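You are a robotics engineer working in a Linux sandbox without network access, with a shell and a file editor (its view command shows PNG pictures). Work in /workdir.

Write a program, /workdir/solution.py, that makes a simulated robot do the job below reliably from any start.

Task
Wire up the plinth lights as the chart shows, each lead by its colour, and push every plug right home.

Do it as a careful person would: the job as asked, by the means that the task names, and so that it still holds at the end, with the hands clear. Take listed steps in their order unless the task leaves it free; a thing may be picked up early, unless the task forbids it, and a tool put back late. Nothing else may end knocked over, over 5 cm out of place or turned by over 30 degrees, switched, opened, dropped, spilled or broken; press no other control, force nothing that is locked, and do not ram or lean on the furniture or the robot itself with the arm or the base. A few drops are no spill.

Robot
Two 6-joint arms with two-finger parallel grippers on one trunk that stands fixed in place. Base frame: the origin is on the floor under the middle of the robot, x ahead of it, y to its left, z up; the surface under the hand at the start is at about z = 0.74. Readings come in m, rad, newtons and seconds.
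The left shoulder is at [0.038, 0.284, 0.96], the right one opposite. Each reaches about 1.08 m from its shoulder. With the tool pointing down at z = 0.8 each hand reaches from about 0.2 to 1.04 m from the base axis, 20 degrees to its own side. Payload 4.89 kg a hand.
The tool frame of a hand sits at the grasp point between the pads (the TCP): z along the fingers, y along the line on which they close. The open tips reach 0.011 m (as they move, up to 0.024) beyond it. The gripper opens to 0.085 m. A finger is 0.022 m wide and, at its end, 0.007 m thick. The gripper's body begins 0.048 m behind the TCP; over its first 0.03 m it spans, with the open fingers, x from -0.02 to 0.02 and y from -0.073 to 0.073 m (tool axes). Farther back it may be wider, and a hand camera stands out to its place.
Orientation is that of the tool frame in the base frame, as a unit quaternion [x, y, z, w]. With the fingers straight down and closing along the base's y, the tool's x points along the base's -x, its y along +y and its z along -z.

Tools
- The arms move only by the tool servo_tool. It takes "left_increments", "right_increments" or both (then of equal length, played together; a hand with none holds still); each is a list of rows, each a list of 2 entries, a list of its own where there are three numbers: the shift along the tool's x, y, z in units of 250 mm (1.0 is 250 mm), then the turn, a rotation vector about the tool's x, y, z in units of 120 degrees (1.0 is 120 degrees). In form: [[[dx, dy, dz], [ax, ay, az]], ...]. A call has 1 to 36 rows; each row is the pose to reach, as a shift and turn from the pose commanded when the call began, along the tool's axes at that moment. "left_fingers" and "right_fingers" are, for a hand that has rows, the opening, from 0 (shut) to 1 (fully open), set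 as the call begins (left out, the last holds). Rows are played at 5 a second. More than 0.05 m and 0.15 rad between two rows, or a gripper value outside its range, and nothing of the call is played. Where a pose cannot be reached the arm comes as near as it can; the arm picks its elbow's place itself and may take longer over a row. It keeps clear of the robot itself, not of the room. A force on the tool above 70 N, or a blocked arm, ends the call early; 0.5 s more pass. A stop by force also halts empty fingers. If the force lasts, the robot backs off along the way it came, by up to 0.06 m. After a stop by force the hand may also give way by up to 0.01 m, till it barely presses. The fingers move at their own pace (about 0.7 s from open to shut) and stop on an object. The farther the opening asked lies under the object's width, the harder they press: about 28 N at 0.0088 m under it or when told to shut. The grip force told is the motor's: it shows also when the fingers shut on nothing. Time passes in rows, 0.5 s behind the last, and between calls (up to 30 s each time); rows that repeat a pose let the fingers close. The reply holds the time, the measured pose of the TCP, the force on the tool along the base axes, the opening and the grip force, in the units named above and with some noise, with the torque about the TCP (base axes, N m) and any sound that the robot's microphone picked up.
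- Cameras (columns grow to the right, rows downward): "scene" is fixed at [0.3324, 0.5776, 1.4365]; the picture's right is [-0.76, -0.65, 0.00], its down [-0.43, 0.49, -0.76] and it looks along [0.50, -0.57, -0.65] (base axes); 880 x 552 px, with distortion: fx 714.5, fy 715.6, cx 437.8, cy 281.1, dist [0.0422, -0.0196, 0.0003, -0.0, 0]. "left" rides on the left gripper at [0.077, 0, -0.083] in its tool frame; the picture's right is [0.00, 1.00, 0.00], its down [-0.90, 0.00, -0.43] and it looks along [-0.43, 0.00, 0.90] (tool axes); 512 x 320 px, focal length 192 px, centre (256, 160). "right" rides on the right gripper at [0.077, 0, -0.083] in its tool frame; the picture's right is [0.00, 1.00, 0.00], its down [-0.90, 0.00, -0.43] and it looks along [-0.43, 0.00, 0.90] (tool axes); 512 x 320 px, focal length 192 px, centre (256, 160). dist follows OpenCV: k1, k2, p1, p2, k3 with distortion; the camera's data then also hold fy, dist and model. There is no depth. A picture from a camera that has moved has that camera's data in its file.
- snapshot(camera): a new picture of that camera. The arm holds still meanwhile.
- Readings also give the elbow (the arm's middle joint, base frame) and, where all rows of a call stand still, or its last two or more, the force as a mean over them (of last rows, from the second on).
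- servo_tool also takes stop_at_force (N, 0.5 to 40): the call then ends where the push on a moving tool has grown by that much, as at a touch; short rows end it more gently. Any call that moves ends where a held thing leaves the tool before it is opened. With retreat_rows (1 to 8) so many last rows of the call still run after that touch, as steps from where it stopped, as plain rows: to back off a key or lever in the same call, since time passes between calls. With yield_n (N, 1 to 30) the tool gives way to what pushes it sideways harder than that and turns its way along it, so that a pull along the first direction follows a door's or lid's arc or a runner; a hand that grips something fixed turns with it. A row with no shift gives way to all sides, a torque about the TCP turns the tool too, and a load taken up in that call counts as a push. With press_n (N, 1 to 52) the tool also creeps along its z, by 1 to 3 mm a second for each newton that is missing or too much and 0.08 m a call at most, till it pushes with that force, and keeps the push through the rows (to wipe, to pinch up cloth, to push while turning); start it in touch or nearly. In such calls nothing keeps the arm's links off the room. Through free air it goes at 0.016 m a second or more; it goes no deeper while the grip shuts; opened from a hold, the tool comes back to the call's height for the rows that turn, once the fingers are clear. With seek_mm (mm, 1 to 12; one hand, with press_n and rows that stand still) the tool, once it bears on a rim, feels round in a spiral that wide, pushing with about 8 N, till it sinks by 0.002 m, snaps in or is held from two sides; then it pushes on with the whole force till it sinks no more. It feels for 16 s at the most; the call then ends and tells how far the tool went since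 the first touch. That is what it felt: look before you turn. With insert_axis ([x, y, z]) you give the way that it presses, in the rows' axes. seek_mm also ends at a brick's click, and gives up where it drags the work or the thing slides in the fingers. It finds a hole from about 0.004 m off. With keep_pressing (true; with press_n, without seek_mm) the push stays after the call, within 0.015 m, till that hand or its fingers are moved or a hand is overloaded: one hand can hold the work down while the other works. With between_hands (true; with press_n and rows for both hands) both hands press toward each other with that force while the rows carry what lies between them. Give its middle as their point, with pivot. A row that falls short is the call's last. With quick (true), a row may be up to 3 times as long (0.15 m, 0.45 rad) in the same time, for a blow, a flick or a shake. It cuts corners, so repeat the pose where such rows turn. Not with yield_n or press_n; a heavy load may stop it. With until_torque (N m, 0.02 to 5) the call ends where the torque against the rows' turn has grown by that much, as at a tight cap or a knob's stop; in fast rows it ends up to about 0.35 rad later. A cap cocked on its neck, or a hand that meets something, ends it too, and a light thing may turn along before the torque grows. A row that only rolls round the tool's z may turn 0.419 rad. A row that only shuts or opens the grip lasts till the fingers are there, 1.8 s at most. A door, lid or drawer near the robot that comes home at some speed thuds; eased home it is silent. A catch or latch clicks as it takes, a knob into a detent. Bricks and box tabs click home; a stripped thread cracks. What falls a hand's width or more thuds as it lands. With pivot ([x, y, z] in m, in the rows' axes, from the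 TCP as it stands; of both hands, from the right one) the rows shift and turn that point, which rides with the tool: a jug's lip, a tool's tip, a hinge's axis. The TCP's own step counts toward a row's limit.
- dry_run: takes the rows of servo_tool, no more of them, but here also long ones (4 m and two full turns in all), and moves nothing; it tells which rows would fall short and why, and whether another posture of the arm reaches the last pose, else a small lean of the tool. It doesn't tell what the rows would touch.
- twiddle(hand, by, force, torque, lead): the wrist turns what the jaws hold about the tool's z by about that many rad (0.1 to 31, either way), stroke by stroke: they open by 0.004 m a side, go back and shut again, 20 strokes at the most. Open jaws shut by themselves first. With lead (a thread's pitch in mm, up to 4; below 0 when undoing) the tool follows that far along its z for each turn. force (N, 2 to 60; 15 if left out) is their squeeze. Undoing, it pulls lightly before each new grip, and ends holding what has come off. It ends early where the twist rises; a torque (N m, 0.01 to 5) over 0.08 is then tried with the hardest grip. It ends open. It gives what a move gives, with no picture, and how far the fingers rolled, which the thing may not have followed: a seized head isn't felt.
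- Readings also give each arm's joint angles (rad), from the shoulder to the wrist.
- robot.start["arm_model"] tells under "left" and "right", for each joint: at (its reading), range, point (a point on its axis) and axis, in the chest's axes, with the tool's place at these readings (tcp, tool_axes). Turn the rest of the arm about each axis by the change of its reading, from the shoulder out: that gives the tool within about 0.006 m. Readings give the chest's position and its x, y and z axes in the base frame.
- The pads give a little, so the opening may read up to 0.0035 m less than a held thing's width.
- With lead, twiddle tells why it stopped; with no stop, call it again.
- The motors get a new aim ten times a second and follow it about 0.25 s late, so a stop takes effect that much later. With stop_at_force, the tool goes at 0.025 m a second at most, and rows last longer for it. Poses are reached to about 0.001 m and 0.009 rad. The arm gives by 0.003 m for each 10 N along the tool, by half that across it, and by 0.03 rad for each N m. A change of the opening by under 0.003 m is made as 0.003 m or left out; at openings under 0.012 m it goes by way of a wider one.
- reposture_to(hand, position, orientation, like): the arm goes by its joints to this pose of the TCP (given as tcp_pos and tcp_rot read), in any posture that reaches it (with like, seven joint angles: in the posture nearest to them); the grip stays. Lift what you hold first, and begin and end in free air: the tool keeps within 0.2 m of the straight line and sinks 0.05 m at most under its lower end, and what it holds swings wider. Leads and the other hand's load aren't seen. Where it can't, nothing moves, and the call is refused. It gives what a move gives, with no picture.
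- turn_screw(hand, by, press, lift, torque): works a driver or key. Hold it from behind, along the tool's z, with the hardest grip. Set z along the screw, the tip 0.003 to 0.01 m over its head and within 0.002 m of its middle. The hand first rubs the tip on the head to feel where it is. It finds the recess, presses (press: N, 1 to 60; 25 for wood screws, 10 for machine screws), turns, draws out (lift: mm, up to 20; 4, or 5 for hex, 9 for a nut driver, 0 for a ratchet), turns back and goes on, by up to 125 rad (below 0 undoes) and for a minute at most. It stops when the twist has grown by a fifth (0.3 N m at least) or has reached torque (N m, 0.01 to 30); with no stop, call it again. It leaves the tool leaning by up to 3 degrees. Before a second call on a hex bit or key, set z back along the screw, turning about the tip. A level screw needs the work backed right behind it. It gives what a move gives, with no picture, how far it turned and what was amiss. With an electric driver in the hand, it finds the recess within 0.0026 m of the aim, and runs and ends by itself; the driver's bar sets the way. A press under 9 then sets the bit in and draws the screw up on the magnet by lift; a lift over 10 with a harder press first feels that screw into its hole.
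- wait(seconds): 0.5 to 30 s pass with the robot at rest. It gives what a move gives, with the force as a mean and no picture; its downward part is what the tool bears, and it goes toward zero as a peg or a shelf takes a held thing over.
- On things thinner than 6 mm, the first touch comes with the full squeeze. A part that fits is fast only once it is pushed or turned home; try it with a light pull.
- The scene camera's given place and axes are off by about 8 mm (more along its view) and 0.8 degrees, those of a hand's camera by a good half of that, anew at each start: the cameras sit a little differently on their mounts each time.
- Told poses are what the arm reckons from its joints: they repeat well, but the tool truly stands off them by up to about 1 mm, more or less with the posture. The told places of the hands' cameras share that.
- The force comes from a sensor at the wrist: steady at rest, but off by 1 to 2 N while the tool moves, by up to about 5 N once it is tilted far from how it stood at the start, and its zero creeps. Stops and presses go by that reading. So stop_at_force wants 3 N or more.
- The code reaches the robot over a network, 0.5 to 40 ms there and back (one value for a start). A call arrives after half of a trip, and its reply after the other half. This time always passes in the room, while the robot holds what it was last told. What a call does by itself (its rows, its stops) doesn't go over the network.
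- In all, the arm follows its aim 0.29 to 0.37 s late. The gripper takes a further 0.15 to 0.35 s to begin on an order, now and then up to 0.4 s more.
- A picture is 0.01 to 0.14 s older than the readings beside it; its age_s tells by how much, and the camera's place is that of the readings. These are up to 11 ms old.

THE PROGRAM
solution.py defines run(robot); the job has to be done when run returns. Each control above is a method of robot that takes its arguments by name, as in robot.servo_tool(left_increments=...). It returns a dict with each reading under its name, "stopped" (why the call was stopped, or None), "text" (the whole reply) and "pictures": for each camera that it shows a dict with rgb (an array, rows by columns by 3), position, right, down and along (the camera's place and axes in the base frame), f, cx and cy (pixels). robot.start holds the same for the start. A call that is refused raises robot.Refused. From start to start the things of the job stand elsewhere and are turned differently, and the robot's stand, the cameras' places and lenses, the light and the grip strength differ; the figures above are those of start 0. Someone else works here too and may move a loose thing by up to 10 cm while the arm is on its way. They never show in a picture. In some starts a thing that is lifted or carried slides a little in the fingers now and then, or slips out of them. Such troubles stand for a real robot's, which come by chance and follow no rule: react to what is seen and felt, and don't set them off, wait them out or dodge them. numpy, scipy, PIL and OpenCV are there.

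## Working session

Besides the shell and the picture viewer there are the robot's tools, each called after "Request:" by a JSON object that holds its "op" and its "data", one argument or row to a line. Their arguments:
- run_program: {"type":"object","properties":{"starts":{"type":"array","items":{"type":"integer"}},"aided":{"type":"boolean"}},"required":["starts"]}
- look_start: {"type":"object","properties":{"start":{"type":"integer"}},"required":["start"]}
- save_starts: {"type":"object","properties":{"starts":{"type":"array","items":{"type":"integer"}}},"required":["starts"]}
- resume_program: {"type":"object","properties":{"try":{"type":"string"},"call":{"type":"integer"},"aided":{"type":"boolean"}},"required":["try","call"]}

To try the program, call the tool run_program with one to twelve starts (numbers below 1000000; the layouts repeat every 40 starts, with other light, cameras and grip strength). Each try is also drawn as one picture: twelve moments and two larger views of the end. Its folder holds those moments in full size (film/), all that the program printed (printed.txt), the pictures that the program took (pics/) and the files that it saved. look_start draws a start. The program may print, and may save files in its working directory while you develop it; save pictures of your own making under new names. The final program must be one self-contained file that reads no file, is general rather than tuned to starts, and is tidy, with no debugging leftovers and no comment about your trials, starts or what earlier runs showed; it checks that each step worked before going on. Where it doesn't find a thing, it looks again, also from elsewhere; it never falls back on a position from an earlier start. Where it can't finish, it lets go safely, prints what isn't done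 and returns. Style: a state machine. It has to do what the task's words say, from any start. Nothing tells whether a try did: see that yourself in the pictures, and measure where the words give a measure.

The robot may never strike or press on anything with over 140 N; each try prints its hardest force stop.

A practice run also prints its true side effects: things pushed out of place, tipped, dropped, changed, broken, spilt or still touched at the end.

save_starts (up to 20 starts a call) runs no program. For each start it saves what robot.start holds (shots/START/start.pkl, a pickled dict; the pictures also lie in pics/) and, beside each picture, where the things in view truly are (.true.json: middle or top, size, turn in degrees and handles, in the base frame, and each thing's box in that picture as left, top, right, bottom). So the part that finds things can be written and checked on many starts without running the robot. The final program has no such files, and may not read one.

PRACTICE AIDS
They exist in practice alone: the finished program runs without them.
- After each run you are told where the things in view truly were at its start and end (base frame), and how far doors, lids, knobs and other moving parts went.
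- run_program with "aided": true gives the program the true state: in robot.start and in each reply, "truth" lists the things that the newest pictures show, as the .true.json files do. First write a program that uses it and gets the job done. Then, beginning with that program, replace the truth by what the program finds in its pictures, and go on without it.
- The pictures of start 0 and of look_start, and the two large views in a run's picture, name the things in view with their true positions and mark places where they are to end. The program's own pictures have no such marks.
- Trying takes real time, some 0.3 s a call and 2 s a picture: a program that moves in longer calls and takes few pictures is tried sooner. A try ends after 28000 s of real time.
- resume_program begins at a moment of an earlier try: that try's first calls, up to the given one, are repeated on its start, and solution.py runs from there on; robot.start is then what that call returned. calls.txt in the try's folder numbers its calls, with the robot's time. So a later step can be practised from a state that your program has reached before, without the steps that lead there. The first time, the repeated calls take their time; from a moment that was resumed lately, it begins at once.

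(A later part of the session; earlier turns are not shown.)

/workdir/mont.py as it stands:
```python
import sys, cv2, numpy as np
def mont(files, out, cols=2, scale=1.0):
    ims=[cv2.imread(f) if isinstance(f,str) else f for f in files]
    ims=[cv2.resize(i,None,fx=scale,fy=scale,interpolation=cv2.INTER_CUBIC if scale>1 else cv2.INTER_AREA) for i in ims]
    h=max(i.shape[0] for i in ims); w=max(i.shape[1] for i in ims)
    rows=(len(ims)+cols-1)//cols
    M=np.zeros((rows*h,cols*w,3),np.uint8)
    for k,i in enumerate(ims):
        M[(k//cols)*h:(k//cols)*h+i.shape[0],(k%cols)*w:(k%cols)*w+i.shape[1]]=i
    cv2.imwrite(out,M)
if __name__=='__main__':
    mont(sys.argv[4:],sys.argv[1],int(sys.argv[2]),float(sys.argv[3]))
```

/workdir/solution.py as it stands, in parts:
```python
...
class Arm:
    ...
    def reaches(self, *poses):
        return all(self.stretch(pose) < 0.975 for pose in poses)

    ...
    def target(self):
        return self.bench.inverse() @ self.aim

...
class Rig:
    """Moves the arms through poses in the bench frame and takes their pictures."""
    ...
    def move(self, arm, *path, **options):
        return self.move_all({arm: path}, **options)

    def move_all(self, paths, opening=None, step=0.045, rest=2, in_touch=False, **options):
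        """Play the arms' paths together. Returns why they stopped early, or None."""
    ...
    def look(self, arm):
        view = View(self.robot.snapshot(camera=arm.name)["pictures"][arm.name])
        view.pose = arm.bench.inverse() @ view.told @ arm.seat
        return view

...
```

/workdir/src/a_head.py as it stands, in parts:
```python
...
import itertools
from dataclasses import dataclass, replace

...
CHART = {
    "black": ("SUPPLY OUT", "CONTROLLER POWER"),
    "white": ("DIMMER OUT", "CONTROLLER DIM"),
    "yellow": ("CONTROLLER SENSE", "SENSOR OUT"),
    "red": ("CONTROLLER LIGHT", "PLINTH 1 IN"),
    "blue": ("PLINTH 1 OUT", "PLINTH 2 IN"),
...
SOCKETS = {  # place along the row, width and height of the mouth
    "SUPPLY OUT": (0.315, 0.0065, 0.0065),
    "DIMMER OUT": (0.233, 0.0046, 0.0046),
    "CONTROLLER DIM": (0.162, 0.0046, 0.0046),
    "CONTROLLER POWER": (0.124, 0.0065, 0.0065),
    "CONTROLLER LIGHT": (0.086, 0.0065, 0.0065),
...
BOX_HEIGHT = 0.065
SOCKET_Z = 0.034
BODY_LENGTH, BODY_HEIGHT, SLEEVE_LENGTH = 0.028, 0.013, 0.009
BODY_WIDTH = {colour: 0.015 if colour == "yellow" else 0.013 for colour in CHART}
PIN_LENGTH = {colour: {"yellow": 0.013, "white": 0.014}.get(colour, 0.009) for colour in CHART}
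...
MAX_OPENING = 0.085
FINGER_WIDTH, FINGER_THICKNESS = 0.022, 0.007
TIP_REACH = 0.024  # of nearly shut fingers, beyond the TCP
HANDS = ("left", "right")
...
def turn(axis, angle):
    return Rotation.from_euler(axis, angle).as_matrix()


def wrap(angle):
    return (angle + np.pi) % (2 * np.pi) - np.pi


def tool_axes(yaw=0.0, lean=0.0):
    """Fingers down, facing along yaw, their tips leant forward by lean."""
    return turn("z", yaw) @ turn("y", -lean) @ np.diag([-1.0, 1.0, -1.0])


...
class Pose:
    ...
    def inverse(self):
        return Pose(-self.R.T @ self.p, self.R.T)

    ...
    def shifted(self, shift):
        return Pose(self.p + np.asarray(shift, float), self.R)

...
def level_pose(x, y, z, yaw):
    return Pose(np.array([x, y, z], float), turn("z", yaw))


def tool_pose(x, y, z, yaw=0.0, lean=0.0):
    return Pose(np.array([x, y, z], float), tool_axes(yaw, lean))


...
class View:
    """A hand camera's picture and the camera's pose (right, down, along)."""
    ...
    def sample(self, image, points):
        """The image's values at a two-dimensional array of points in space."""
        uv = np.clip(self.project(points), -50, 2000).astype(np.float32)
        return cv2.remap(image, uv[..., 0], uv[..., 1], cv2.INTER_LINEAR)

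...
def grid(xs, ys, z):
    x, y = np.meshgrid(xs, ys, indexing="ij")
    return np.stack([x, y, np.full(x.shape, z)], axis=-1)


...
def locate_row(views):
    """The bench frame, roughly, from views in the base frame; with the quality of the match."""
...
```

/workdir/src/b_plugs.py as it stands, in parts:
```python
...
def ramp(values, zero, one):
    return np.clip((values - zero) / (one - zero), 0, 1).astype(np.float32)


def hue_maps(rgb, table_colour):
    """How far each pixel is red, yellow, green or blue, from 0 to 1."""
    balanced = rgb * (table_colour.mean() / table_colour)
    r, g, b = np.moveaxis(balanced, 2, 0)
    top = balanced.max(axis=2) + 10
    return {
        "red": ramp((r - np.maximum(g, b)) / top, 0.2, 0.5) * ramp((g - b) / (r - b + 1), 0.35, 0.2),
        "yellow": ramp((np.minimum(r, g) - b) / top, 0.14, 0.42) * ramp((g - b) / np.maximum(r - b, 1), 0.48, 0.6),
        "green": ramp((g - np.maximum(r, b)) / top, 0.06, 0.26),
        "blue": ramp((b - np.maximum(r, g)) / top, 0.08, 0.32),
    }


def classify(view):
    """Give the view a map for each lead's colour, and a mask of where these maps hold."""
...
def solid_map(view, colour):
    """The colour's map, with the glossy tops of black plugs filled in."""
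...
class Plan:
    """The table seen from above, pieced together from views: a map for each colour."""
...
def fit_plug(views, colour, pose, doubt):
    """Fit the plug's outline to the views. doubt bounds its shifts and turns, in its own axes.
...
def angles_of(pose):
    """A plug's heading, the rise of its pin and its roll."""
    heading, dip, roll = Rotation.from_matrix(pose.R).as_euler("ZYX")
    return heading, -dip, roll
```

```bash
cd /workdir && ls runs/007_start17/pics | head -40; python3 mont.py v/b.png 2 0.9 shots/0/pics/*scene*.png shots/4/pics/*scene*.png shots/9/pics/*scene*.png shots/17/pics/*scene*.png; ls shots/0/pics; head -c 1500 shots/0/pics/*scene*.true.json
```

```text
000_left.json
000_left.png
000_right.json
000_right.png
000_scene.json
000_scene.png
002_left.json
002_left.png
003_right.json
003_right.png
006_left.json
006_left.png
007_right.json
007_right.png
009_left.json
009_left.png
010_right.json
010_right.png
012_left.json
012_left.png
013_right.json
013_right.png
016_left.json
016_left.png
017_right.json
017_right.png
019_left.json
019_left.png
020_right.json
020_right.png
022_left.json
022_left.png
023_right.json
023_right.png
027_left.json
027_left.png
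029_left.json
029_left.png
032_left.json
032_left.png
000_left.json
000_left.png
000_left.true.json
000_right.json
000_right.png
000_right.true.json
000_scene.json
000_scene.png
000_scene.true.json
{"time_s": 0.0, "things": [{"name": "black lead", "centre": [0.629, 0.1, 0.744], "corners": [[0.58, 0.141, 0.742], [0.563, 0.092, 0.742], [0.7, 0.03, 0.746], [0.724, 0.126, 0.746]], "top_z": 0.747, "box": [425, 352, 548, 460]}, {"name": "black plug", "centre": [0.745, 0.123, 0.746], "size": [0.013, 0.013, 0.046], "yaw": -98.0, "tilt": 90, "foot_top_z": [0.74, 0.753], "box": [402, 364, 427, 387]}, {"name": "black plug", "centre": [0.72, 0.023, 0.747], "size": [0.013, 0.013, 0.046], "yaw": -112.0, "tilt": 90, "foot_top_z": [0.74, 0.753], "box": [469, 330, 489, 355]}, {"name": "white lead", "centre": [0.707, 0.292, 0.743], "corners": [[0.761, 0.351, 0.746], [0.654, 0.299, 0.742], [0.681, 0.25, 0.742], [0.787, 0.284, 0.746]], "top_z": 0.747, "box": [265, 434, 388, 518]}, {"name": "white plug", "centre": [0.783, 0.36, 0.746], "size": [0.013, 0.013, 0.051], "yaw": -69.0, "tilt": 90, "foot_top_z": [0.74, 0.753], "box": [225, 470, 268, 491]}, {"name": "white plug", "centre": [0.809, 0.293, 0.746], "size": [0.013, 0.013, 0.051], "yaw": -69.0, "tilt": 90, "foot_top_z": [0.74, 0.753], "box": [259, 420, 299, 440]}, {"name": "yellow lead", "centre": [0.711, -0.127, 0.743], "corners": [[0.67, -0.09, 0.742], [0.661, -0.141, 0.742], [0.781, -0.176, 0.746], [0.782, -0.104, 0.746]], "top_z": 0.747, "box": [498, 253, 582, 319]}, {"name": "yellow plug", "centre": [0.805, -0.104, 0.746], "size": [0.015, 0.013, 0.05], "yaw": -91.0, "tilt": 90, "foot_top_z": [0.74, 0.753], "box": [471, 259, 501, 27
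```

View /workdir/v/a.png

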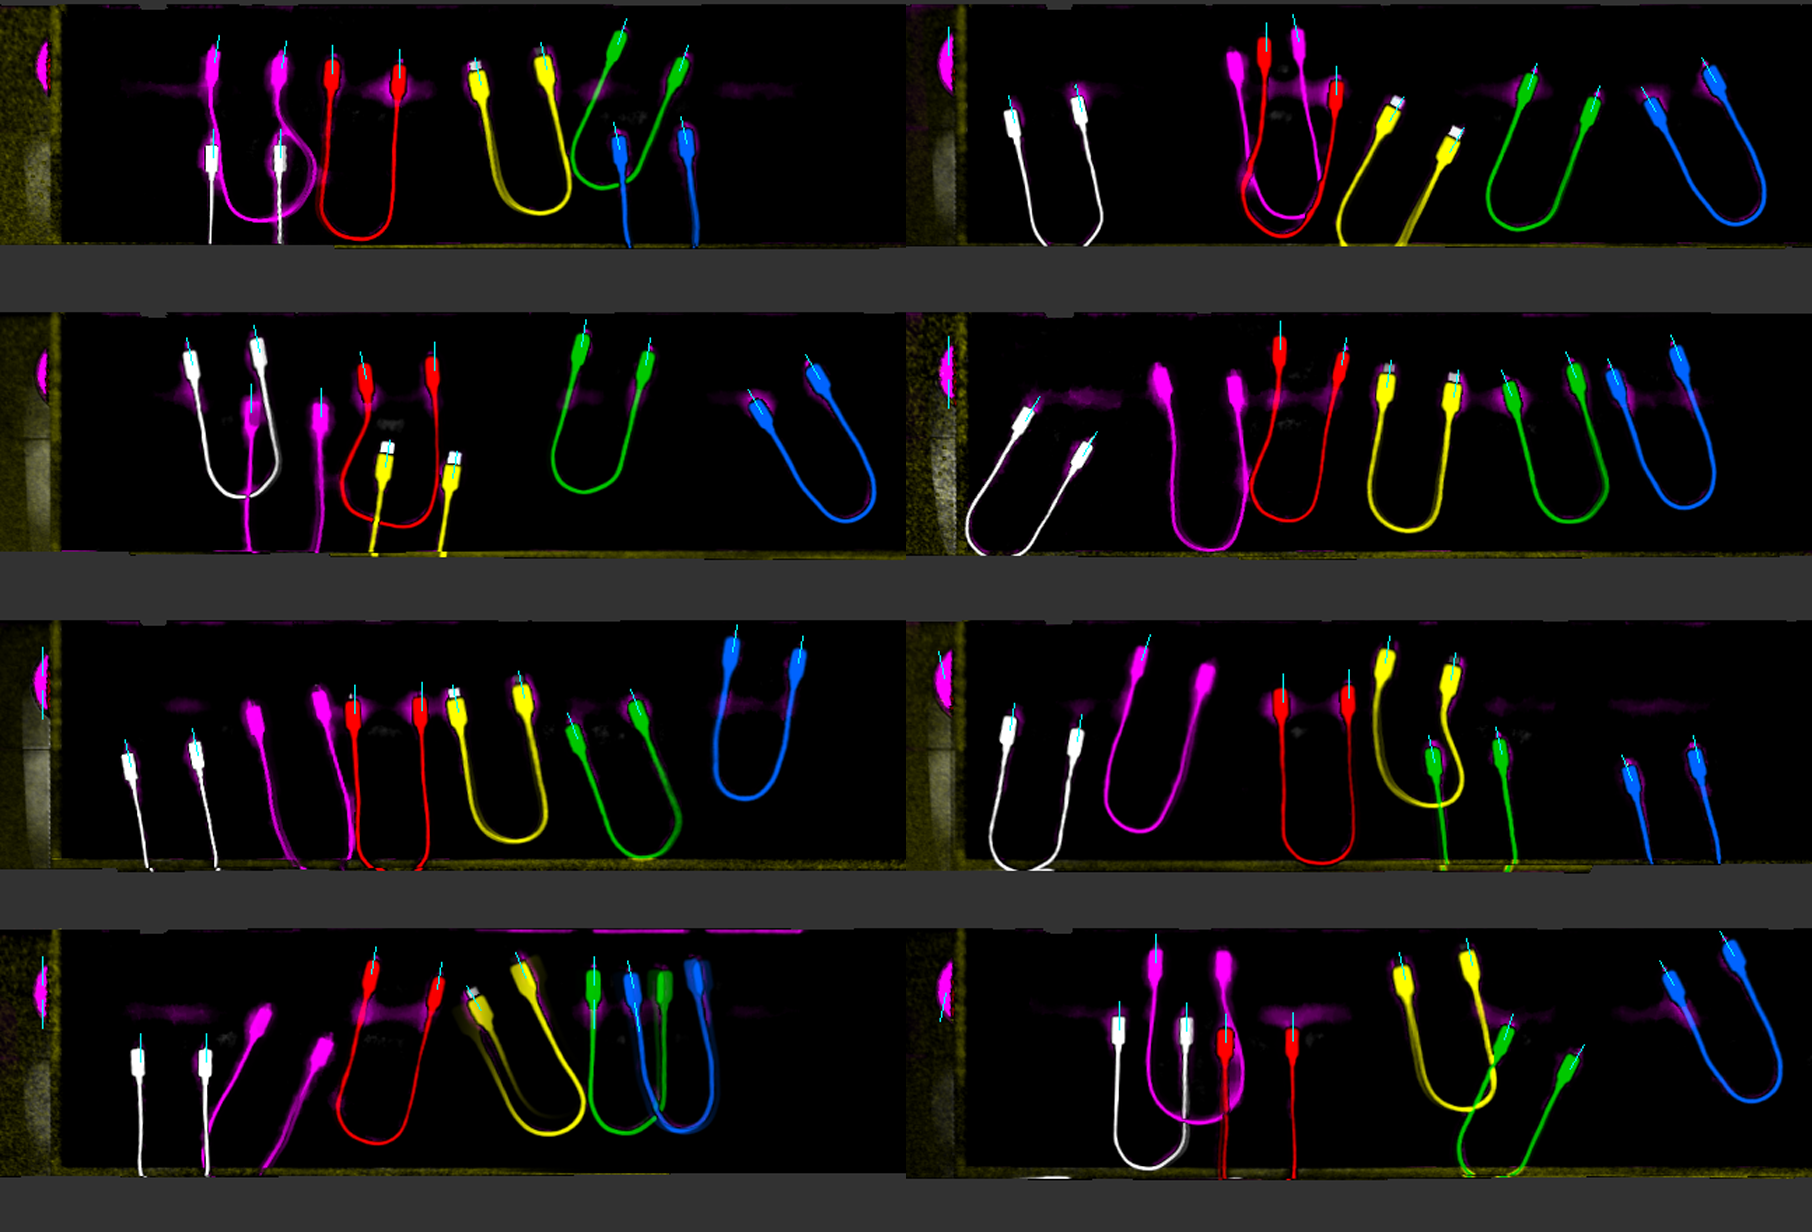

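View /workdir/v/b.png

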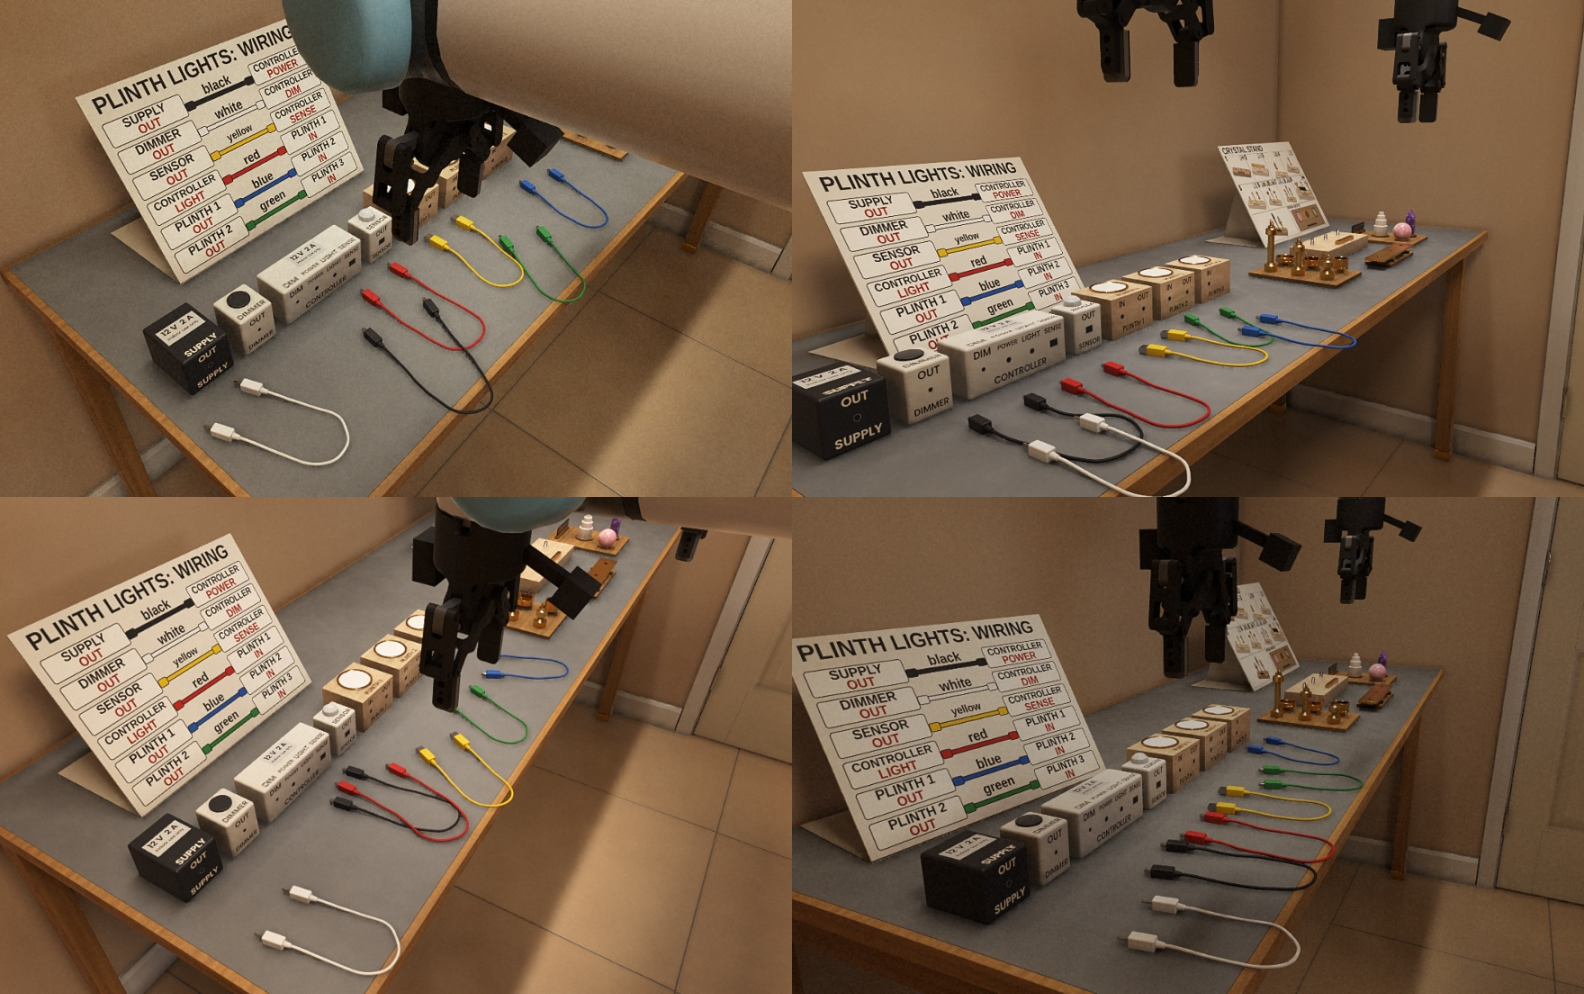

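```bash
cd /workdir && sed -i 's|ramp((g - b) / (r - b + 1), 0.35, 0.2)|ramp((g - b) / np.maximum(r - b, 1), 0.35, 0.2)|' src/b_plugs.py && cat > src/d_grasp.py <<'EOF'


# ---------------------------------------------------------------- planning a grasp

def obstacles_near(views, colour, plug):
    """Points of cords and other plugs round the plug, carved from the views."""
    step = 0.002
    span = np.arange(-0.07, 0.071, step)
    cells = np.concatenate([grid(span, span, z) for z in np.arange(0.002, 0.07, step)]) + [*plug.p[:2], 0]
    anything = [np.maximum(sum(view.colours[name] for name in CHART if name != "black"), 1 - view.usable)
                for view in views]
    found = []
    for name in CHART:
        shown = np.array([view.sample(solid_map(view, name), cells) > 0.55 for view in views])
        open_to = np.array([view.sample(1 - cover, cells) > 0.5 for view, cover in zip(views, anything)])
        points = cells[(shown.sum(axis=0) >= min(3, len(views))) & (shown | ~open_to).all(axis=0)]
        local = plug.inverse().carry(points)
        margin = 0.005 if name == colour else 0.0 if name != "black" else 0.003
        own = ((local[:, 0] > -0.03) & (local[:, 0] < 0.034) & (local[:, 2] < BODY_HEIGHT / 2 + 2 * margin)
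               & (np.abs(local[:, 1]) < BODY_WIDTH[colour] / 2 + margin))
        found.append(points[~own])
    return np.concatenate(found)


def hand_points(opening):
    """Points on the outside of the gripper and its camera, in the tool frame."""
    half = opening / 2
    sections = [(TIP_REACH, 0.011, half + 0.007), (-0.012, 0.012, half + 0.011), (-0.022, 0.016, half + 0.03),
                (-0.035, 0.02, 0.055), (-0.048, 0.02, 0.066), (-0.08, 0.038, 0.066)]
    points = [[x * a, y * b, z] for z, x, y in sections for a in (-1, 1) for b in (-1, -0.5, 0, 0.5, 1)]
    return np.array(points + [[0.085 + x, y, -0.09 + z] for x, y, z in itertools.product((-0.025, 0.025), repeat=3)])


def clears_boxes(pose, opening):
    x, _, z = pose.carry(hand_points(opening)).T
    return not np.any((x > -0.002) & (z < BOX_HEIGHT + 0.003) | (x > 0.01) & (z < 0.088) | (x > 0.08))


def grasp_pose(plug, lean, height=0.0015, shift=0.0):
    """The tool's pose round a plug on the table, with the fingers' lowest corners at that height."""
    heading = angles_of(plug)[0]
    axes = tool_axes(heading, lean)
    tips = plug.p + (shift - 0.002) * turn("z", heading)[:, 0]
    tips[2] = height + FINGER_WIDTH / 2 * abs(np.sin(lean))
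    return Pose(tips - TIP_REACH * axes[:, 2], axes)


def seated(socket, gap=0.0):
    """A plug's pose in line with the socket, its body that far from the box."""
    return level_pose(-BODY_LENGTH / 2 - gap, SOCKETS[socket][0], SOCKET_Z, 0.0)


@dataclass
class Grasp:
    pose: Pose
    opening: float
    landing: np.ndarray  # where the fingers come down beside the plug, to push a cord aside
    cost: float


SWEEP_HEIGHT = BODY_HEIGHT + 0.002


def plan_grasp(colour, plug, lean, obstacles):
    """The way down round the plug that disturbs the least."""
    heading = angles_of(plug)[0]
    frame = level_pose(*plug.p[:2], 0.0, heading)
    along, across, up = frame.inverse().carry(obstacles).T
    best = None
    for shift, room, height in itertools.product((0.0, -0.003, -0.006, 0.002), (0.009, 0.006), (0.0015, 0.005)):
        opening = BODY_WIDTH[colour] + room
        outside = opening / 2 + FINGER_THICKNESS + 0.001
        abreast = np.abs(along - shift + 0.002 + 0.5 * lean * up) < FINGER_WIDTH / 2 + 0.002 + 0.5 * lean * up
        high = abreast & (up > SWEEP_HEIGHT - 0.001)
        low = abreast & ~high & (up > height + 0.001) & (np.abs(across) < outside)
        for offset in np.arange(-0.045, 0.046, 0.005):
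            hit = high & (np.abs(across - offset) < outside + 0.002)
            swept = high & (across > min(offset, 0) - outside) & (across < max(offset, 0) + outside)
            pushed = outside + np.sign(offset) * across[swept]
            stiff = np.exp((obstacles[swept, 0] + 0.055) / 0.012)
            cost = (0.1 * hit.sum() + 0.06 * low.sum() + np.sum(pushed * (0.3 + 5 * stiff))
                    + 20 * abs(offset) + 150 * abs(shift) + 100 * (0.009 - room) + 100 * (height - 0.0015))
            if best is None or cost < best.cost:
                best = Grasp(grasp_pose(plug, lean, height, shift), opening, offset * frame.R[:, 1], cost)
    return best


# ---------------------------------------------------------------- choosing the order

def cord_path(colour):
    """Where the lead will run once it is plugged in, seen from above."""
    left, right = (SOCKETS[name][0] for name in CHART[colour])
    radius = (left - right) / 2
    straight = 0.155 - np.pi / 2 * radius
    angles = np.linspace(0, np.pi, 30)
    bow = np.stack([-0.037 - straight - radius * np.sin(angles), right + radius * (1 + np.cos(angles))], axis=1)
    return np.vstack([bow] + [[[x, y] for x in np.arange(0, -0.037 - straight, -0.005)] for y in (left, right)])


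def cover_cost(path, plug):
    """How much a plugged lead would be in the way of taking up the plug."""
    distance = np.linalg.norm(path - plug.p[:2], axis=1).min()
    return float(ramp(distance, 0.03, 0.008) * (1 + 6 * ramp(plug.p[0], -0.085, -0.05)))


def crowding(points, plug):
    """How much of something lies where the fingers have to go round the plug."""
    along, across, _ = plug.inverse().carry(points).T
    return float(min(np.sum((np.abs(along + 0.002) < 0.014) & (np.abs(across) < 0.019)) / 40, 3))


def first_lead(plan, loose):
    """The lead to begin with, so that the leads are least in each other's way."""
    hinders = {}
    for early, late in itertools.permutations(loose, 2):
        covered = [cover_cost(cord_path(early), plug) for plug in loose[late]]
        crowded = [crowding(plan.points(late), plug) for plug in loose[early]]
        hinders[early, late] = sum(0.5 * (sum(costs) + min(costs)) for costs in (covered, crowded))
    return min(itertools.permutations(loose),
               key=lambda order: sum(hinders[pair] for pair in itertools.combinations(order, 2)))[0]
EOF
cat > src/e_job.py <<'EOF'


# ---------------------------------------------------------------- the state machine

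class State(Enum):
    FIND_ROW = auto()
    CALIBRATE = auto()
    SURVEY = auto()
    INSPECT = auto()
    GRASP = auto()
    CARRY = auto()
    INSERT = auto()
    RELEASE = auto()
    FINISH = auto()
    DONE = auto()


@dataclass
class Errand:
    """One plug on its way to one socket."""
    colour: str
    socket: str
    plug: Pose
    arm: Arm = None
    lean: float = 0.15
    grasp: Grasp = None
    held: Pose = None  # the plug in the tool frame


LEANS = (0.15, 0.22, 0.3, 0.38, 0.46)
TRAVEL_Z = 0.125


class Wiring:
    def __init__(self, robot):
        self.rig = Rig(robot)
        self.left, self.right = (self.rig.arms[name] for name in HANDS)
        self.start_views = [View(robot.start["pictures"][name]) for name in HANDS]
        self.empty = {socket: colour for colour, sockets in CHART.items() for socket in sockets}
        self.errand = None
        self.rounds = 0

    def run(self):
        state = State.FIND_ROW
        while state is not State.DONE:
            state = getattr(self, state.name.lower())()

    def find_row(self):
        quality, rough = locate_row(self.start_views)
        self.left.bench = self.right.bench = rough
        return State.CALIBRATE

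    def calibrate(self):
        views = {self.left: [], self.right: []}
        for x, y, z, yaw, lean in ((-0.05, 0.05, 0.09, 0, 0.35), (-0.045, 0, 0.09, 0.55, 0.35), (-0.04, -0.04, 0.085, 0, 0.7),
                                   (-0.045, 0, 0.09, -0.55, 0.35), (-0.085, -0.02, 0.075, 0, 0.05)):
            self.rig.move_all({arm: [tool_pose(x, y + middle, z, yaw, lean)]
                               for arm, middle in ((self.left, 0.15), (self.right, -0.22))}, rest=3)
            for arm in views:
                views[arm].append(self.rig.look(arm))
        for arm in views:
            result = calibrate(views[arm], arm.bench)
            if result is None:
                return State.FINISH
            arm.bench, arm.seat = result
        return State.SURVEY

    def survey(self):
        self.rounds += 1
        if not self.empty or self.rounds > 22:
            return State.FINISH
        views = []
        for places in ((0.07, -0.35), (0.27, -0.14)):
            self.rig.move_all({arm: [tool_pose(-0.1, y, 0.21, 0, -0.1)] for arm, y in zip((self.left, self.right), places)},
                              opening=MAX_OPENING, rest=3)
            views += [self.rig.look(self.left), self.rig.look(self.right)]
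        plan = Plan(views, (-0.3, 0.0), (-0.5, 0.4))
        loose = {}
        for colour in CHART:
            count = list(self.empty.values()).count(colour)
            found = [plug for score, plug in plan.plugs(colour, count) if score > 0.5] if count else []
            if found:
                loose[colour] = found
        if not loose:
            return State.FINISH
        begun = [colour for colour in loose if list(self.empty.values()).count(colour) == 1]
        colour = begun[0] if begun else first_lead(plan, loose)
        sockets = [name for name in CHART[colour] if name in self.empty]
        plugs = sorted(loose[colour], key=lambda plug: -plug.p[1])
        others = np.concatenate([plan.points(name) for name in CHART if name != colour])
        options = []
        for side, (plug, socket) in enumerate(zip(plugs, sockets)):
            outward = (SOCKETS[socket][0] - plug.p[1]) * (1 if side == 0 else -1)
            options.append((crowding(others, plug) - 15 * outward, side, Errand(colour, socket, plug)))
        self.errand = min(options)[2]
        self.plan = plan
        return State.INSPECT if self.pick_arm() else State.FINISH

    def pick_arm(self):
        errand = self.errand
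        middle = (errand.plug.p[1] + SOCKETS[errand.socket][0]) / 2 + self.left.bench.p[1]
        for lean in LEANS:
            grasp = grasp_pose(errand.plug, lean)
            home = seated(errand.socket, -0.01) @ errand.plug.inverse() @ grasp
            for arm in sorted(self.rig.arms.values(), key=lambda arm: -arm.side * middle):
                if arm.reaches(grasp, home) and clears_boxes(grasp, 0.022):
                    errand.arm, errand.lean = arm, lean
                    return True
        return False

    def inspect(self):
        errand = self.errand
        arm, other = errand.arm, self.rig.other(errand.arm)
        x, y, _ = errand.plug.p
        views = []
        for ahead, aside, lean in ((0.02, 0.06 * arm.side, 0.25), (0.02, -0.06 * arm.side, 0.25), (0.06, 0.0, 0.0)):
            pose = tool_pose(x + ahead, y + aside, 0.11, 0, lean)
            while not arm.reaches(pose):
                pose = pose.shifted([-0.005, 0, 0])
            self.rig.move_all({arm: [pose], other: [tool_pose(-0.15, 0.45 * other.side, 0.25)]}, rest=3)
            views.append(self.rig.look(arm))
        found = Plan(views, (x - 0.03, min(x + 0.03, 0)), (y - 0.03, y + 0.03)).plugs(errand.colour, 1)
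        if not found or found[0][0] < 0.5:
            return State.SURVEY
        errand.plug, self.misfit = fit_plug(views, errand.colour, found[0][1], (0.004, 0.004, 0.0002, 0.005, 0.005, 0.2))
        hover = grasp_pose(errand.plug, errand.lean, 0.055)
        self.rig.move(arm, hover, opening=0.04, rest=3)
        views.append(self.rig.look(arm))
        classify(views[-1])
        errand.plug, self.misfit = fit_plug(views, errand.colour, errand.plug, (0.004, 0.004, 0.0002, 0.005, 0.005, 0.2))
        self.obstacles = obstacles_near(views, errand.colour, errand.plug)
        errand.grasp = plan_grasp(errand.colour, errand.plug, errand.lean, self.obstacles)
        return State.GRASP

    def grasp(self):
        errand, rig = self.errand, self.rig
        arm, grasp = errand.arm, errand.grasp
        above = grasp_pose(errand.plug, errand.lean, SWEEP_HEIGHT).p[2] - grasp.pose.p[2]
        rig.move(arm, grasp.pose.shifted(grasp.landing + [0, 0, 0.05]), opening=grasp.opening, rest=3)
        stopped = (rig.move(arm, grasp.pose.shifted(grasp.landing + [0, 0, above]), grasp.pose.shifted([0, 0, above]),
                            step=0.01, stop_at_force=8)
                   or rig.move(arm, grasp.pose, step=0.004, stop_at_force=6))
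        if arm.pose.p[2] < grasp.pose.p[2] + 0.005:
            rig.move(arm, arm.target, opening=0.0, rest=5)
            if abs(arm.opening - BODY_WIDTH[errand.colour] + 0.0002) < 0.0012:
                flat = level_pose(*errand.plug.p[:2], BODY_HEIGHT / 2, angles_of(errand.plug)[0])
                held = arm.pose.inverse() @ flat
                errand.held = Pose(held.p * [1, 0, 1], tool_axes(0, errand.lean).T)
                rig.look(arm)
                return State.CARRY
        return State.RELEASE

    def carry(self):
        errand, rig = self.errand, self.rig
        arm, grip = errand.arm, errand.held.inverse()
        plug = arm.pose @ errand.held
        lifted = Pose(np.array([min(plug.p[0], -0.05), plug.p[1], 0.055]), plug.R)
        rig.move(arm, plug.shifted([0, 0, 0.015]) @ grip, lifted @ grip, step=0.012)
        rig.look(arm)
        rig.move(arm, seated(errand.socket, 0.06).shifted([0, 0, 0.021]) @ grip, step=0.015)
        rig.look(arm)
        if arm.opening < 0.01:
            return State.RELEASE
        return State.INSERT

    def insert(self):
        errand, rig = self.errand, self.rig
        arm, grip, pin = errand.arm, errand.held.inverse(), PIN_LENGTH[errand.colour]
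        before = seated(errand.socket, pin + 0.005) @ grip
        rig.move(arm, before.shifted([0, 0, 0.012]), step=0.012)
        rig.move(arm, before.shifted([0.012, 0, 0.012]), step=0.001, stop_at_force=3, in_touch=True)
        rig.look(arm)
        rig.move(arm, before.shifted([0, 0, 0.012]), before, step=0.012)
        rig.move(arm, before)
        rig.look(arm)
        for force in (8, 12, 15):
            rig.move(arm, seated(errand.socket, -0.015) @ grip, step=0.002, stop_at_force=force, in_touch=True)
        rig.look(arm)
        if (arm.pose @ errand.held).p[0] > -BODY_LENGTH / 2 - 0.003:
            del self.empty[errand.socket]
        rig.move(arm, arm.target.shifted([arm.force[0] / 3000, 0, 0]), in_touch=True)
        return State.RELEASE

    def release(self):
        arm = self.errand.arm
        self.rig.move(arm, arm.target, opening=0.024, rest=5)
        pose = arm.pose
        self.rig.move(arm, pose.shifted([-0.004, 0, 0.03]), pose.shifted([-0.01, 0, TRAVEL_Z - pose.p[2]]), step=0.015)
        return State.SURVEY

    def finish(self):
        self.rig.move_all({arm: [tool_pose(-0.15, 0.3 * arm.side, 0.25)] for arm in self.rig.arms.values()},
                          opening=MAX_OPENING)
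        for socket, colour in self.empty.items():
            print(f"Not done: the {colour} plug in {socket}.")
        return State.DONE


def run(robot):
    Wiring(robot).run()
EOF
cat > src/x_debug.py <<'EOF'


import pickle, time, traceback
def log(*a):
    with open('log.txt','a') as f: print(*a,file=f)
def fmt(pose):
    return f"{(pose.p*1000).round(1).tolist()} {np.degrees(angles_of(pose)).round(1).tolist()}"
REC=[]
class Spy:
    def __init__(s,robot): s.r=robot; s.start=robot.start; s.Refused=robot.Refused; s.n=0; s.job=None; s.truth=None; s.state=None
    def __getattr__(s,name):
        def call(**kw):
            s.n+=1
            r=getattr(s.r,name)(**kw); j=s.job
            if name=='snapshot':
                s.truth=r.get('truth'); e=j.errand
                if kw['camera'] in HANDS:
                    a=j.rig.arms[kw['camera']]
                    REC.append(dict(n=s.n,cam=kw['camera'],state=s.state,truth=s.truth,bench=a.bench.__dict__,seat=a.seat.__dict__,tool=a.pose.__dict__,opening=a.opening,
                        colour=e and e.colour,socket=e and e.socket,plug=e and e.plug.__dict__,held=e and e.held and e.held.__dict__,lean=e and e.lean,empty=dict(j.empty)))
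                    if e and s.truth and s.state not in('survey','calibrate','verify'):
                        ref=(a.pose@e.held).p if e.held else e.plug.p
                        T=[(a.bench.inverse().carry(t['centre']),t) for t in s.truth if t['name']==e.colour+' plug']
                        if T:
                            p,t=min(T,key=lambda pt:np.linalg.norm(pt[0]-ref)); yaw=np.radians(t['yaw']+90)
                            p=p+{'yellow':-0.002,'white':-0.0025}.get(e.colour,0)*np.array([np.cos(yaw),np.sin(yaw),0])
                            log(f"    {s.n} look true {(p*1000).round(1).tolist()} yaw {wrap(yaw)*57.3:.0f} tilt {t.get('tilt')} true-est {((p-ref)*1000).round(1).tolist()}")
            elif j.errand and j.errand.arm and s.state not in('survey','inspect','verify'):
                a=j.errand.arm; old=a.reply; a.reply=r
                log(f"    {s.n} t={r['time_s']:.0f} tcp {(a.pose.p*1000).round(1).tolist()} F {a.force.round(1).tolist()} w {a.opening*1000:.1f} g {r[a.name+'_grip_force']} {r['stopped'] or ''}", r['text'][-400:] if 'seek_mm' in kw else '')
                a.reply=old
            elif r.get('stopped'): log('    STOP',s.n,r['stopped'])
            return r
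        return call
def run(robot):
    spy=Spy(robot); job=Wiring(spy); spy.job=job
    def hook(name):
        f=getattr(job,name)
        def g():
            spy.state=name; t=time.process_time(); n=spy.n
            nxt=f(); e=job.errand; extra=''
            if name=='survey' and e and e.arm: extra=f"{e.colour} -> {e.socket} {e.arm.name} lean {e.lean} plug {fmt(e.plug)}"
            if name=='inspect' and e.grasp: extra=f"plug {fmt(e.plug)} open {e.grasp.opening:.3f} land {(e.grasp.landing*1000).round().tolist()} cost {e.grasp.cost:.1f} z {e.grasp.pose.p[2]*1000:.1f}"
            log(f"{name}[{n+1}-{spy.n}] -> {nxt.name} ({time.process_time()-t:.1f}s) {extra}")
            return nxt
        setattr(job,name,g)
    for st in State:
        if st is not State.DONE: hook(st.name.lower())
    try: job.run()
    except Exception:
        log(traceback.format_exc()); raise
    finally: pickle.dump(REC,open('rec.pkl','wb'))
EOF
sed -i 's/^from dataclasses import dataclass, replace/from dataclasses import dataclass\nfrom enum import Enum, auto/' src/a_head.py
cat > mk.sh <<'EOF'
cd /workdir
cat src/[a-e]_*.py > clean.py
if [ "$1" = clean ]; then cp clean.py solution.py; else cat clean.py src/x_debug.py > solution.py; fi
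python3 -c "import solution"
EOF
sh mk.sh
```

```text
(no output)
```

Request:
{"op": "run_program", "data": {
  "starts": [14,4,9],
  "aided": true
}}

```text
start 14: the program ran to its end; ended at 135 s after 106 calls; force stops 0; side effects: none; picture: runs/008_start14/film.png
truly, at the start (base frame, m): black lead middle [0.665, 0.128, 0.743]; black plug middle [0.776, 0.175, 0.746], turned -75.0 degrees; black plug middle [0.767, 0.097, 0.746], turned -84.0 degrees; white lead middle [0.637, 0.34, 0.743]; white plug middle [0.737, 0.322, 0.746], turned -121.0 degrees; white plug middle [0.7, 0.26, 0.746], turned -121.0 degrees; yellow lead middle [0.673, -0.087, 0.743]; yellow plug middle [0.771, -0.065, 0.746], turned -98.0 degrees; yellow plug middle [0.761, -0.136, 0.746], turned -98.0 degrees; red lead middle [0.695, 0.037, 0.743]; red plug middle [0.809, 0.049, 0.746], turned -92.0 degrees; red plug middle [0.792, -0.016, 0.746], turned -104.0 degrees; blue lead middle [0.699, -0.377, 0.743]; blue plug middle [0.774, -0.312, 0.746], turned -70.0 degrees; blue plug middle [0.798, -0.379, 0.746], turned -70.0 degrees; green lead middle [0.681, -0.259, 0.743]
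truly, at the end (base frame, m): black lead middle [0.743, 0.228, 0.761]; black plug middle [0.842, 0.315, 0.774], turned -90.0 degrees; black plug middle [0.837, 0.124, 0.774], turned -90.0 degrees; white lead middle [0.639, 0.334, 0.743]; white plug middle [0.737, 0.322, 0.746], turned -121.0 degrees; white plug middle [0.706, 0.253, 0.746], turned -120.0 degrees; yellow lead middle [0.673, -0.087, 0.743]; yellow plug middle [0.771, -0.065, 0.746], turned -98.0 degrees; yellow plug middle [0.761, -0.136, 0.746], turned -98.0 degrees; red lead middle [0.695, 0.037, 0.743]; red plug middle [0.809, 0.049, 0.746], turned -92.0 degrees; red plug middle [0.792, -0.016, 0.746], turned -104.0 degrees; blue lead middle [0.699, -0.377, 0.743]; blue plug middle [0.774, -0.312, 0.746], turned -70.0 degrees; blue plug middle [0.798, -0.379, 0.746], turned -70.0 degrees; green lead middle [0.681, -0.259, 0.743]
Not done: the black plug in CONTROLLER POWER.
Not done: the white plug in DIMMER OUT.
Not done: the white plug in CONTROLLER DIM.
Not done: the yellow plug in CONTROLLER SENSE.
Not done: the yellow plug in SENSOR OUT.
Not done: the red plug in CONTROLLER LIGHT.
Not done: the red plug in PLINTH 1 IN.
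Not done: the blue plug in PLINTH 1 OUT.
Not done: the blue plug in PLINTH 2 IN.
Not done: the green plug in PLINTH 2 OUT.
Not done: the green plug in PLINTH 3 IN.

start 4: the program ran to its end; ended at 274 s after 210 calls; force stops 1, the hardest at 147 N; side effects: none; picture: runs/008_start4/film.png
truly, at the start (base frame, m): black lead middle [0.731, 0.221, 0.743]; black plug middle [0.836, 0.272, 0.746], turned -95.0 degrees; black plug middle [0.829, 0.2, 0.746], turned -95.0 degrees; white lead middle [0.643, 0.237, 0.743]; white plug middle [0.738, 0.273, 0.746], turned -90.0 degrees; white plug middle [0.738, 0.201, 0.747], turned -90.0 degrees; yellow lead middle [0.731, -0.068, 0.743]; yellow plug middle [0.816, -0.013, 0.746], turned -78.0 degrees; yellow plug middle [0.831, -0.083, 0.746], turned -78.0 degrees; red lead middle [0.716, 0.116, 0.743]; red plug middle [0.826, 0.144, 0.746], turned -94.0 degrees; red plug middle [0.82, 0.072, 0.746], turned -94.0 degrees; blue lead middle [0.656, -0.209, 0.743]; blue plug middle [0.744, -0.164, 0.746], turned -84.0 degrees; blue plug middle [0.752, -0.235, 0.746], turned -84.0 degrees; green lead middle [0.757, -0.158, 0.743]
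truly, at the end (base frame, m): black lead middle [0.816, 0.248, 0.767]; black plug middle [0.892, 0.364, 0.774], turned -88.0 degrees; black plug middle [0.892, 0.174, 0.774], turned -90.0 degrees; white lead middle [0.797, 0.246, 0.758]; white plug middle [0.89, 0.283, 0.774], turned -90.0 degrees; white plug middle [0.891, 0.212, 0.774], turned -90.0 degrees; yellow lead middle [0.731, -0.068, 0.743]; yellow plug middle [0.816, -0.013, 0.746], turned -78.0 degrees; yellow plug middle [0.831, -0.083, 0.746], turned -78.0 degrees; red lead middle [0.716, 0.116, 0.743]; red plug middle [0.826, 0.144, 0.746], turned -94.0 degrees; red plug middle [0.82, 0.072, 0.746], turned -94.0 degrees; blue lead middle [0.656, -0.209, 0.743]; blue plug middle [0.744, -0.164, 0.746], turned -84.0 degrees; blue plug middle [0.752, -0.235, 0.746], turned -84.0 degrees; green lead middle [0.757, -0.158, 0.743]
Not done: the white plug in DIMMER OUT.
Not done: the white plug in CONTROLLER DIM.
Not done: the yellow plug in CONTROLLER SENSE.
Not done: the yellow plug in SENSOR OUT.
Not done: the red plug in CONTROLLER LIGHT.
Not done: the red plug in PLINTH 1 IN.
Not done: the blue plug in PLINTH 1 OUT.
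Not done: the blue plug in PLINTH 2 IN.
Not done: the green plug in PLINTH 2 OUT.
Not done: the green plug in PLINTH 3 IN.

start 9: the program ran to its end; ended at 587 s after 435 calls; force stops 0; side effects: none; picture: runs/008_start9/film.png
truly, at the start (base frame, m): black lead middle [0.741, 0.096, 0.743]; black plug middle [0.834, 0.148, 0.746], turned -82.0 degrees; black plug middle [0.858, 0.079, 0.746], turned -84.0 degrees; white lead middle [0.689, 0.332, 0.743]; white plug middle [0.775, 0.385, 0.746], turned -79.0 degrees; white plug middle [0.789, 0.314, 0.746], turned -79.0 degrees; yellow lead middle [0.678, -0.008, 0.743]; yellow plug middle [0.779, -0.018, 0.746], turned -116.0 degrees; yellow plug middle [0.747, -0.082, 0.746], turned -116.0 degrees; red lead middle [0.722, 0.096, 0.745]; red plug middle [0.849, 0.116, 0.746], turned -90.0 degrees; red plug middle [0.803, 0.039, 0.746], turned -95.0 degrees; blue lead middle [0.72, -0.378, 0.743]; blue plug middle [0.785, -0.303, 0.746], turned -62.0 degrees; blue plug middle [0.819, -0.366, 0.746], turned -62.0 degrees; green lead middle [0.712, -0.167, 0.743]
truly, at the end (base frame, m): black lead middle [0.794, 0.261, 0.756]; black plug middle [0.888, 0.365, 0.774], turned -89.0 degrees; black plug middle [0.892, 0.174, 0.774], turned -90.0 degrees; white lead middle [0.791, 0.228, 0.754]; white plug middle [0.865, 0.215, 0.782], turned -118.0 degrees; white plug middle [0.89, 0.212, 0.773], turned -90.0 degrees; yellow lead middle [0.678, -0.008, 0.743]; yellow plug middle [0.779, -0.018, 0.746], turned -116.0 degrees; yellow plug middle [0.747, -0.082, 0.746], turned -116.0 degrees; red lead middle [0.798, 0.074, 0.756]; red plug middle [0.872, 0.218, 0.75], turned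 -57.0 degrees; red plug middle [0.89, -0.044, 0.774], turned -90.0 degrees; blue lead middle [0.72, -0.378, 0.743]; blue plug middle [0.785, -0.303, 0.746], turned -62.0 degrees; blue plug middle [0.819, -0.366, 0.746], turned -62.0 degrees; green lead middle [0.712, -0.167, 0.743]
Not done: the white plug in DIMMER OUT.
Not done: the white plug in CONTROLLER DIM.
Not done: the yellow plug in CONTROLLER SENSE.
Not done: the yellow plug in SENSOR OUT.
Not done: the red plug in CONTROLLER LIGHT.
Not done: the blue plug in PLINTH 1 OUT.
Not done: the blue plug in PLINTH 2 IN.
Not done: the green plug in PLINTH 2 OUT.
Not done: the green plug in PLINTH 3 IN.
```

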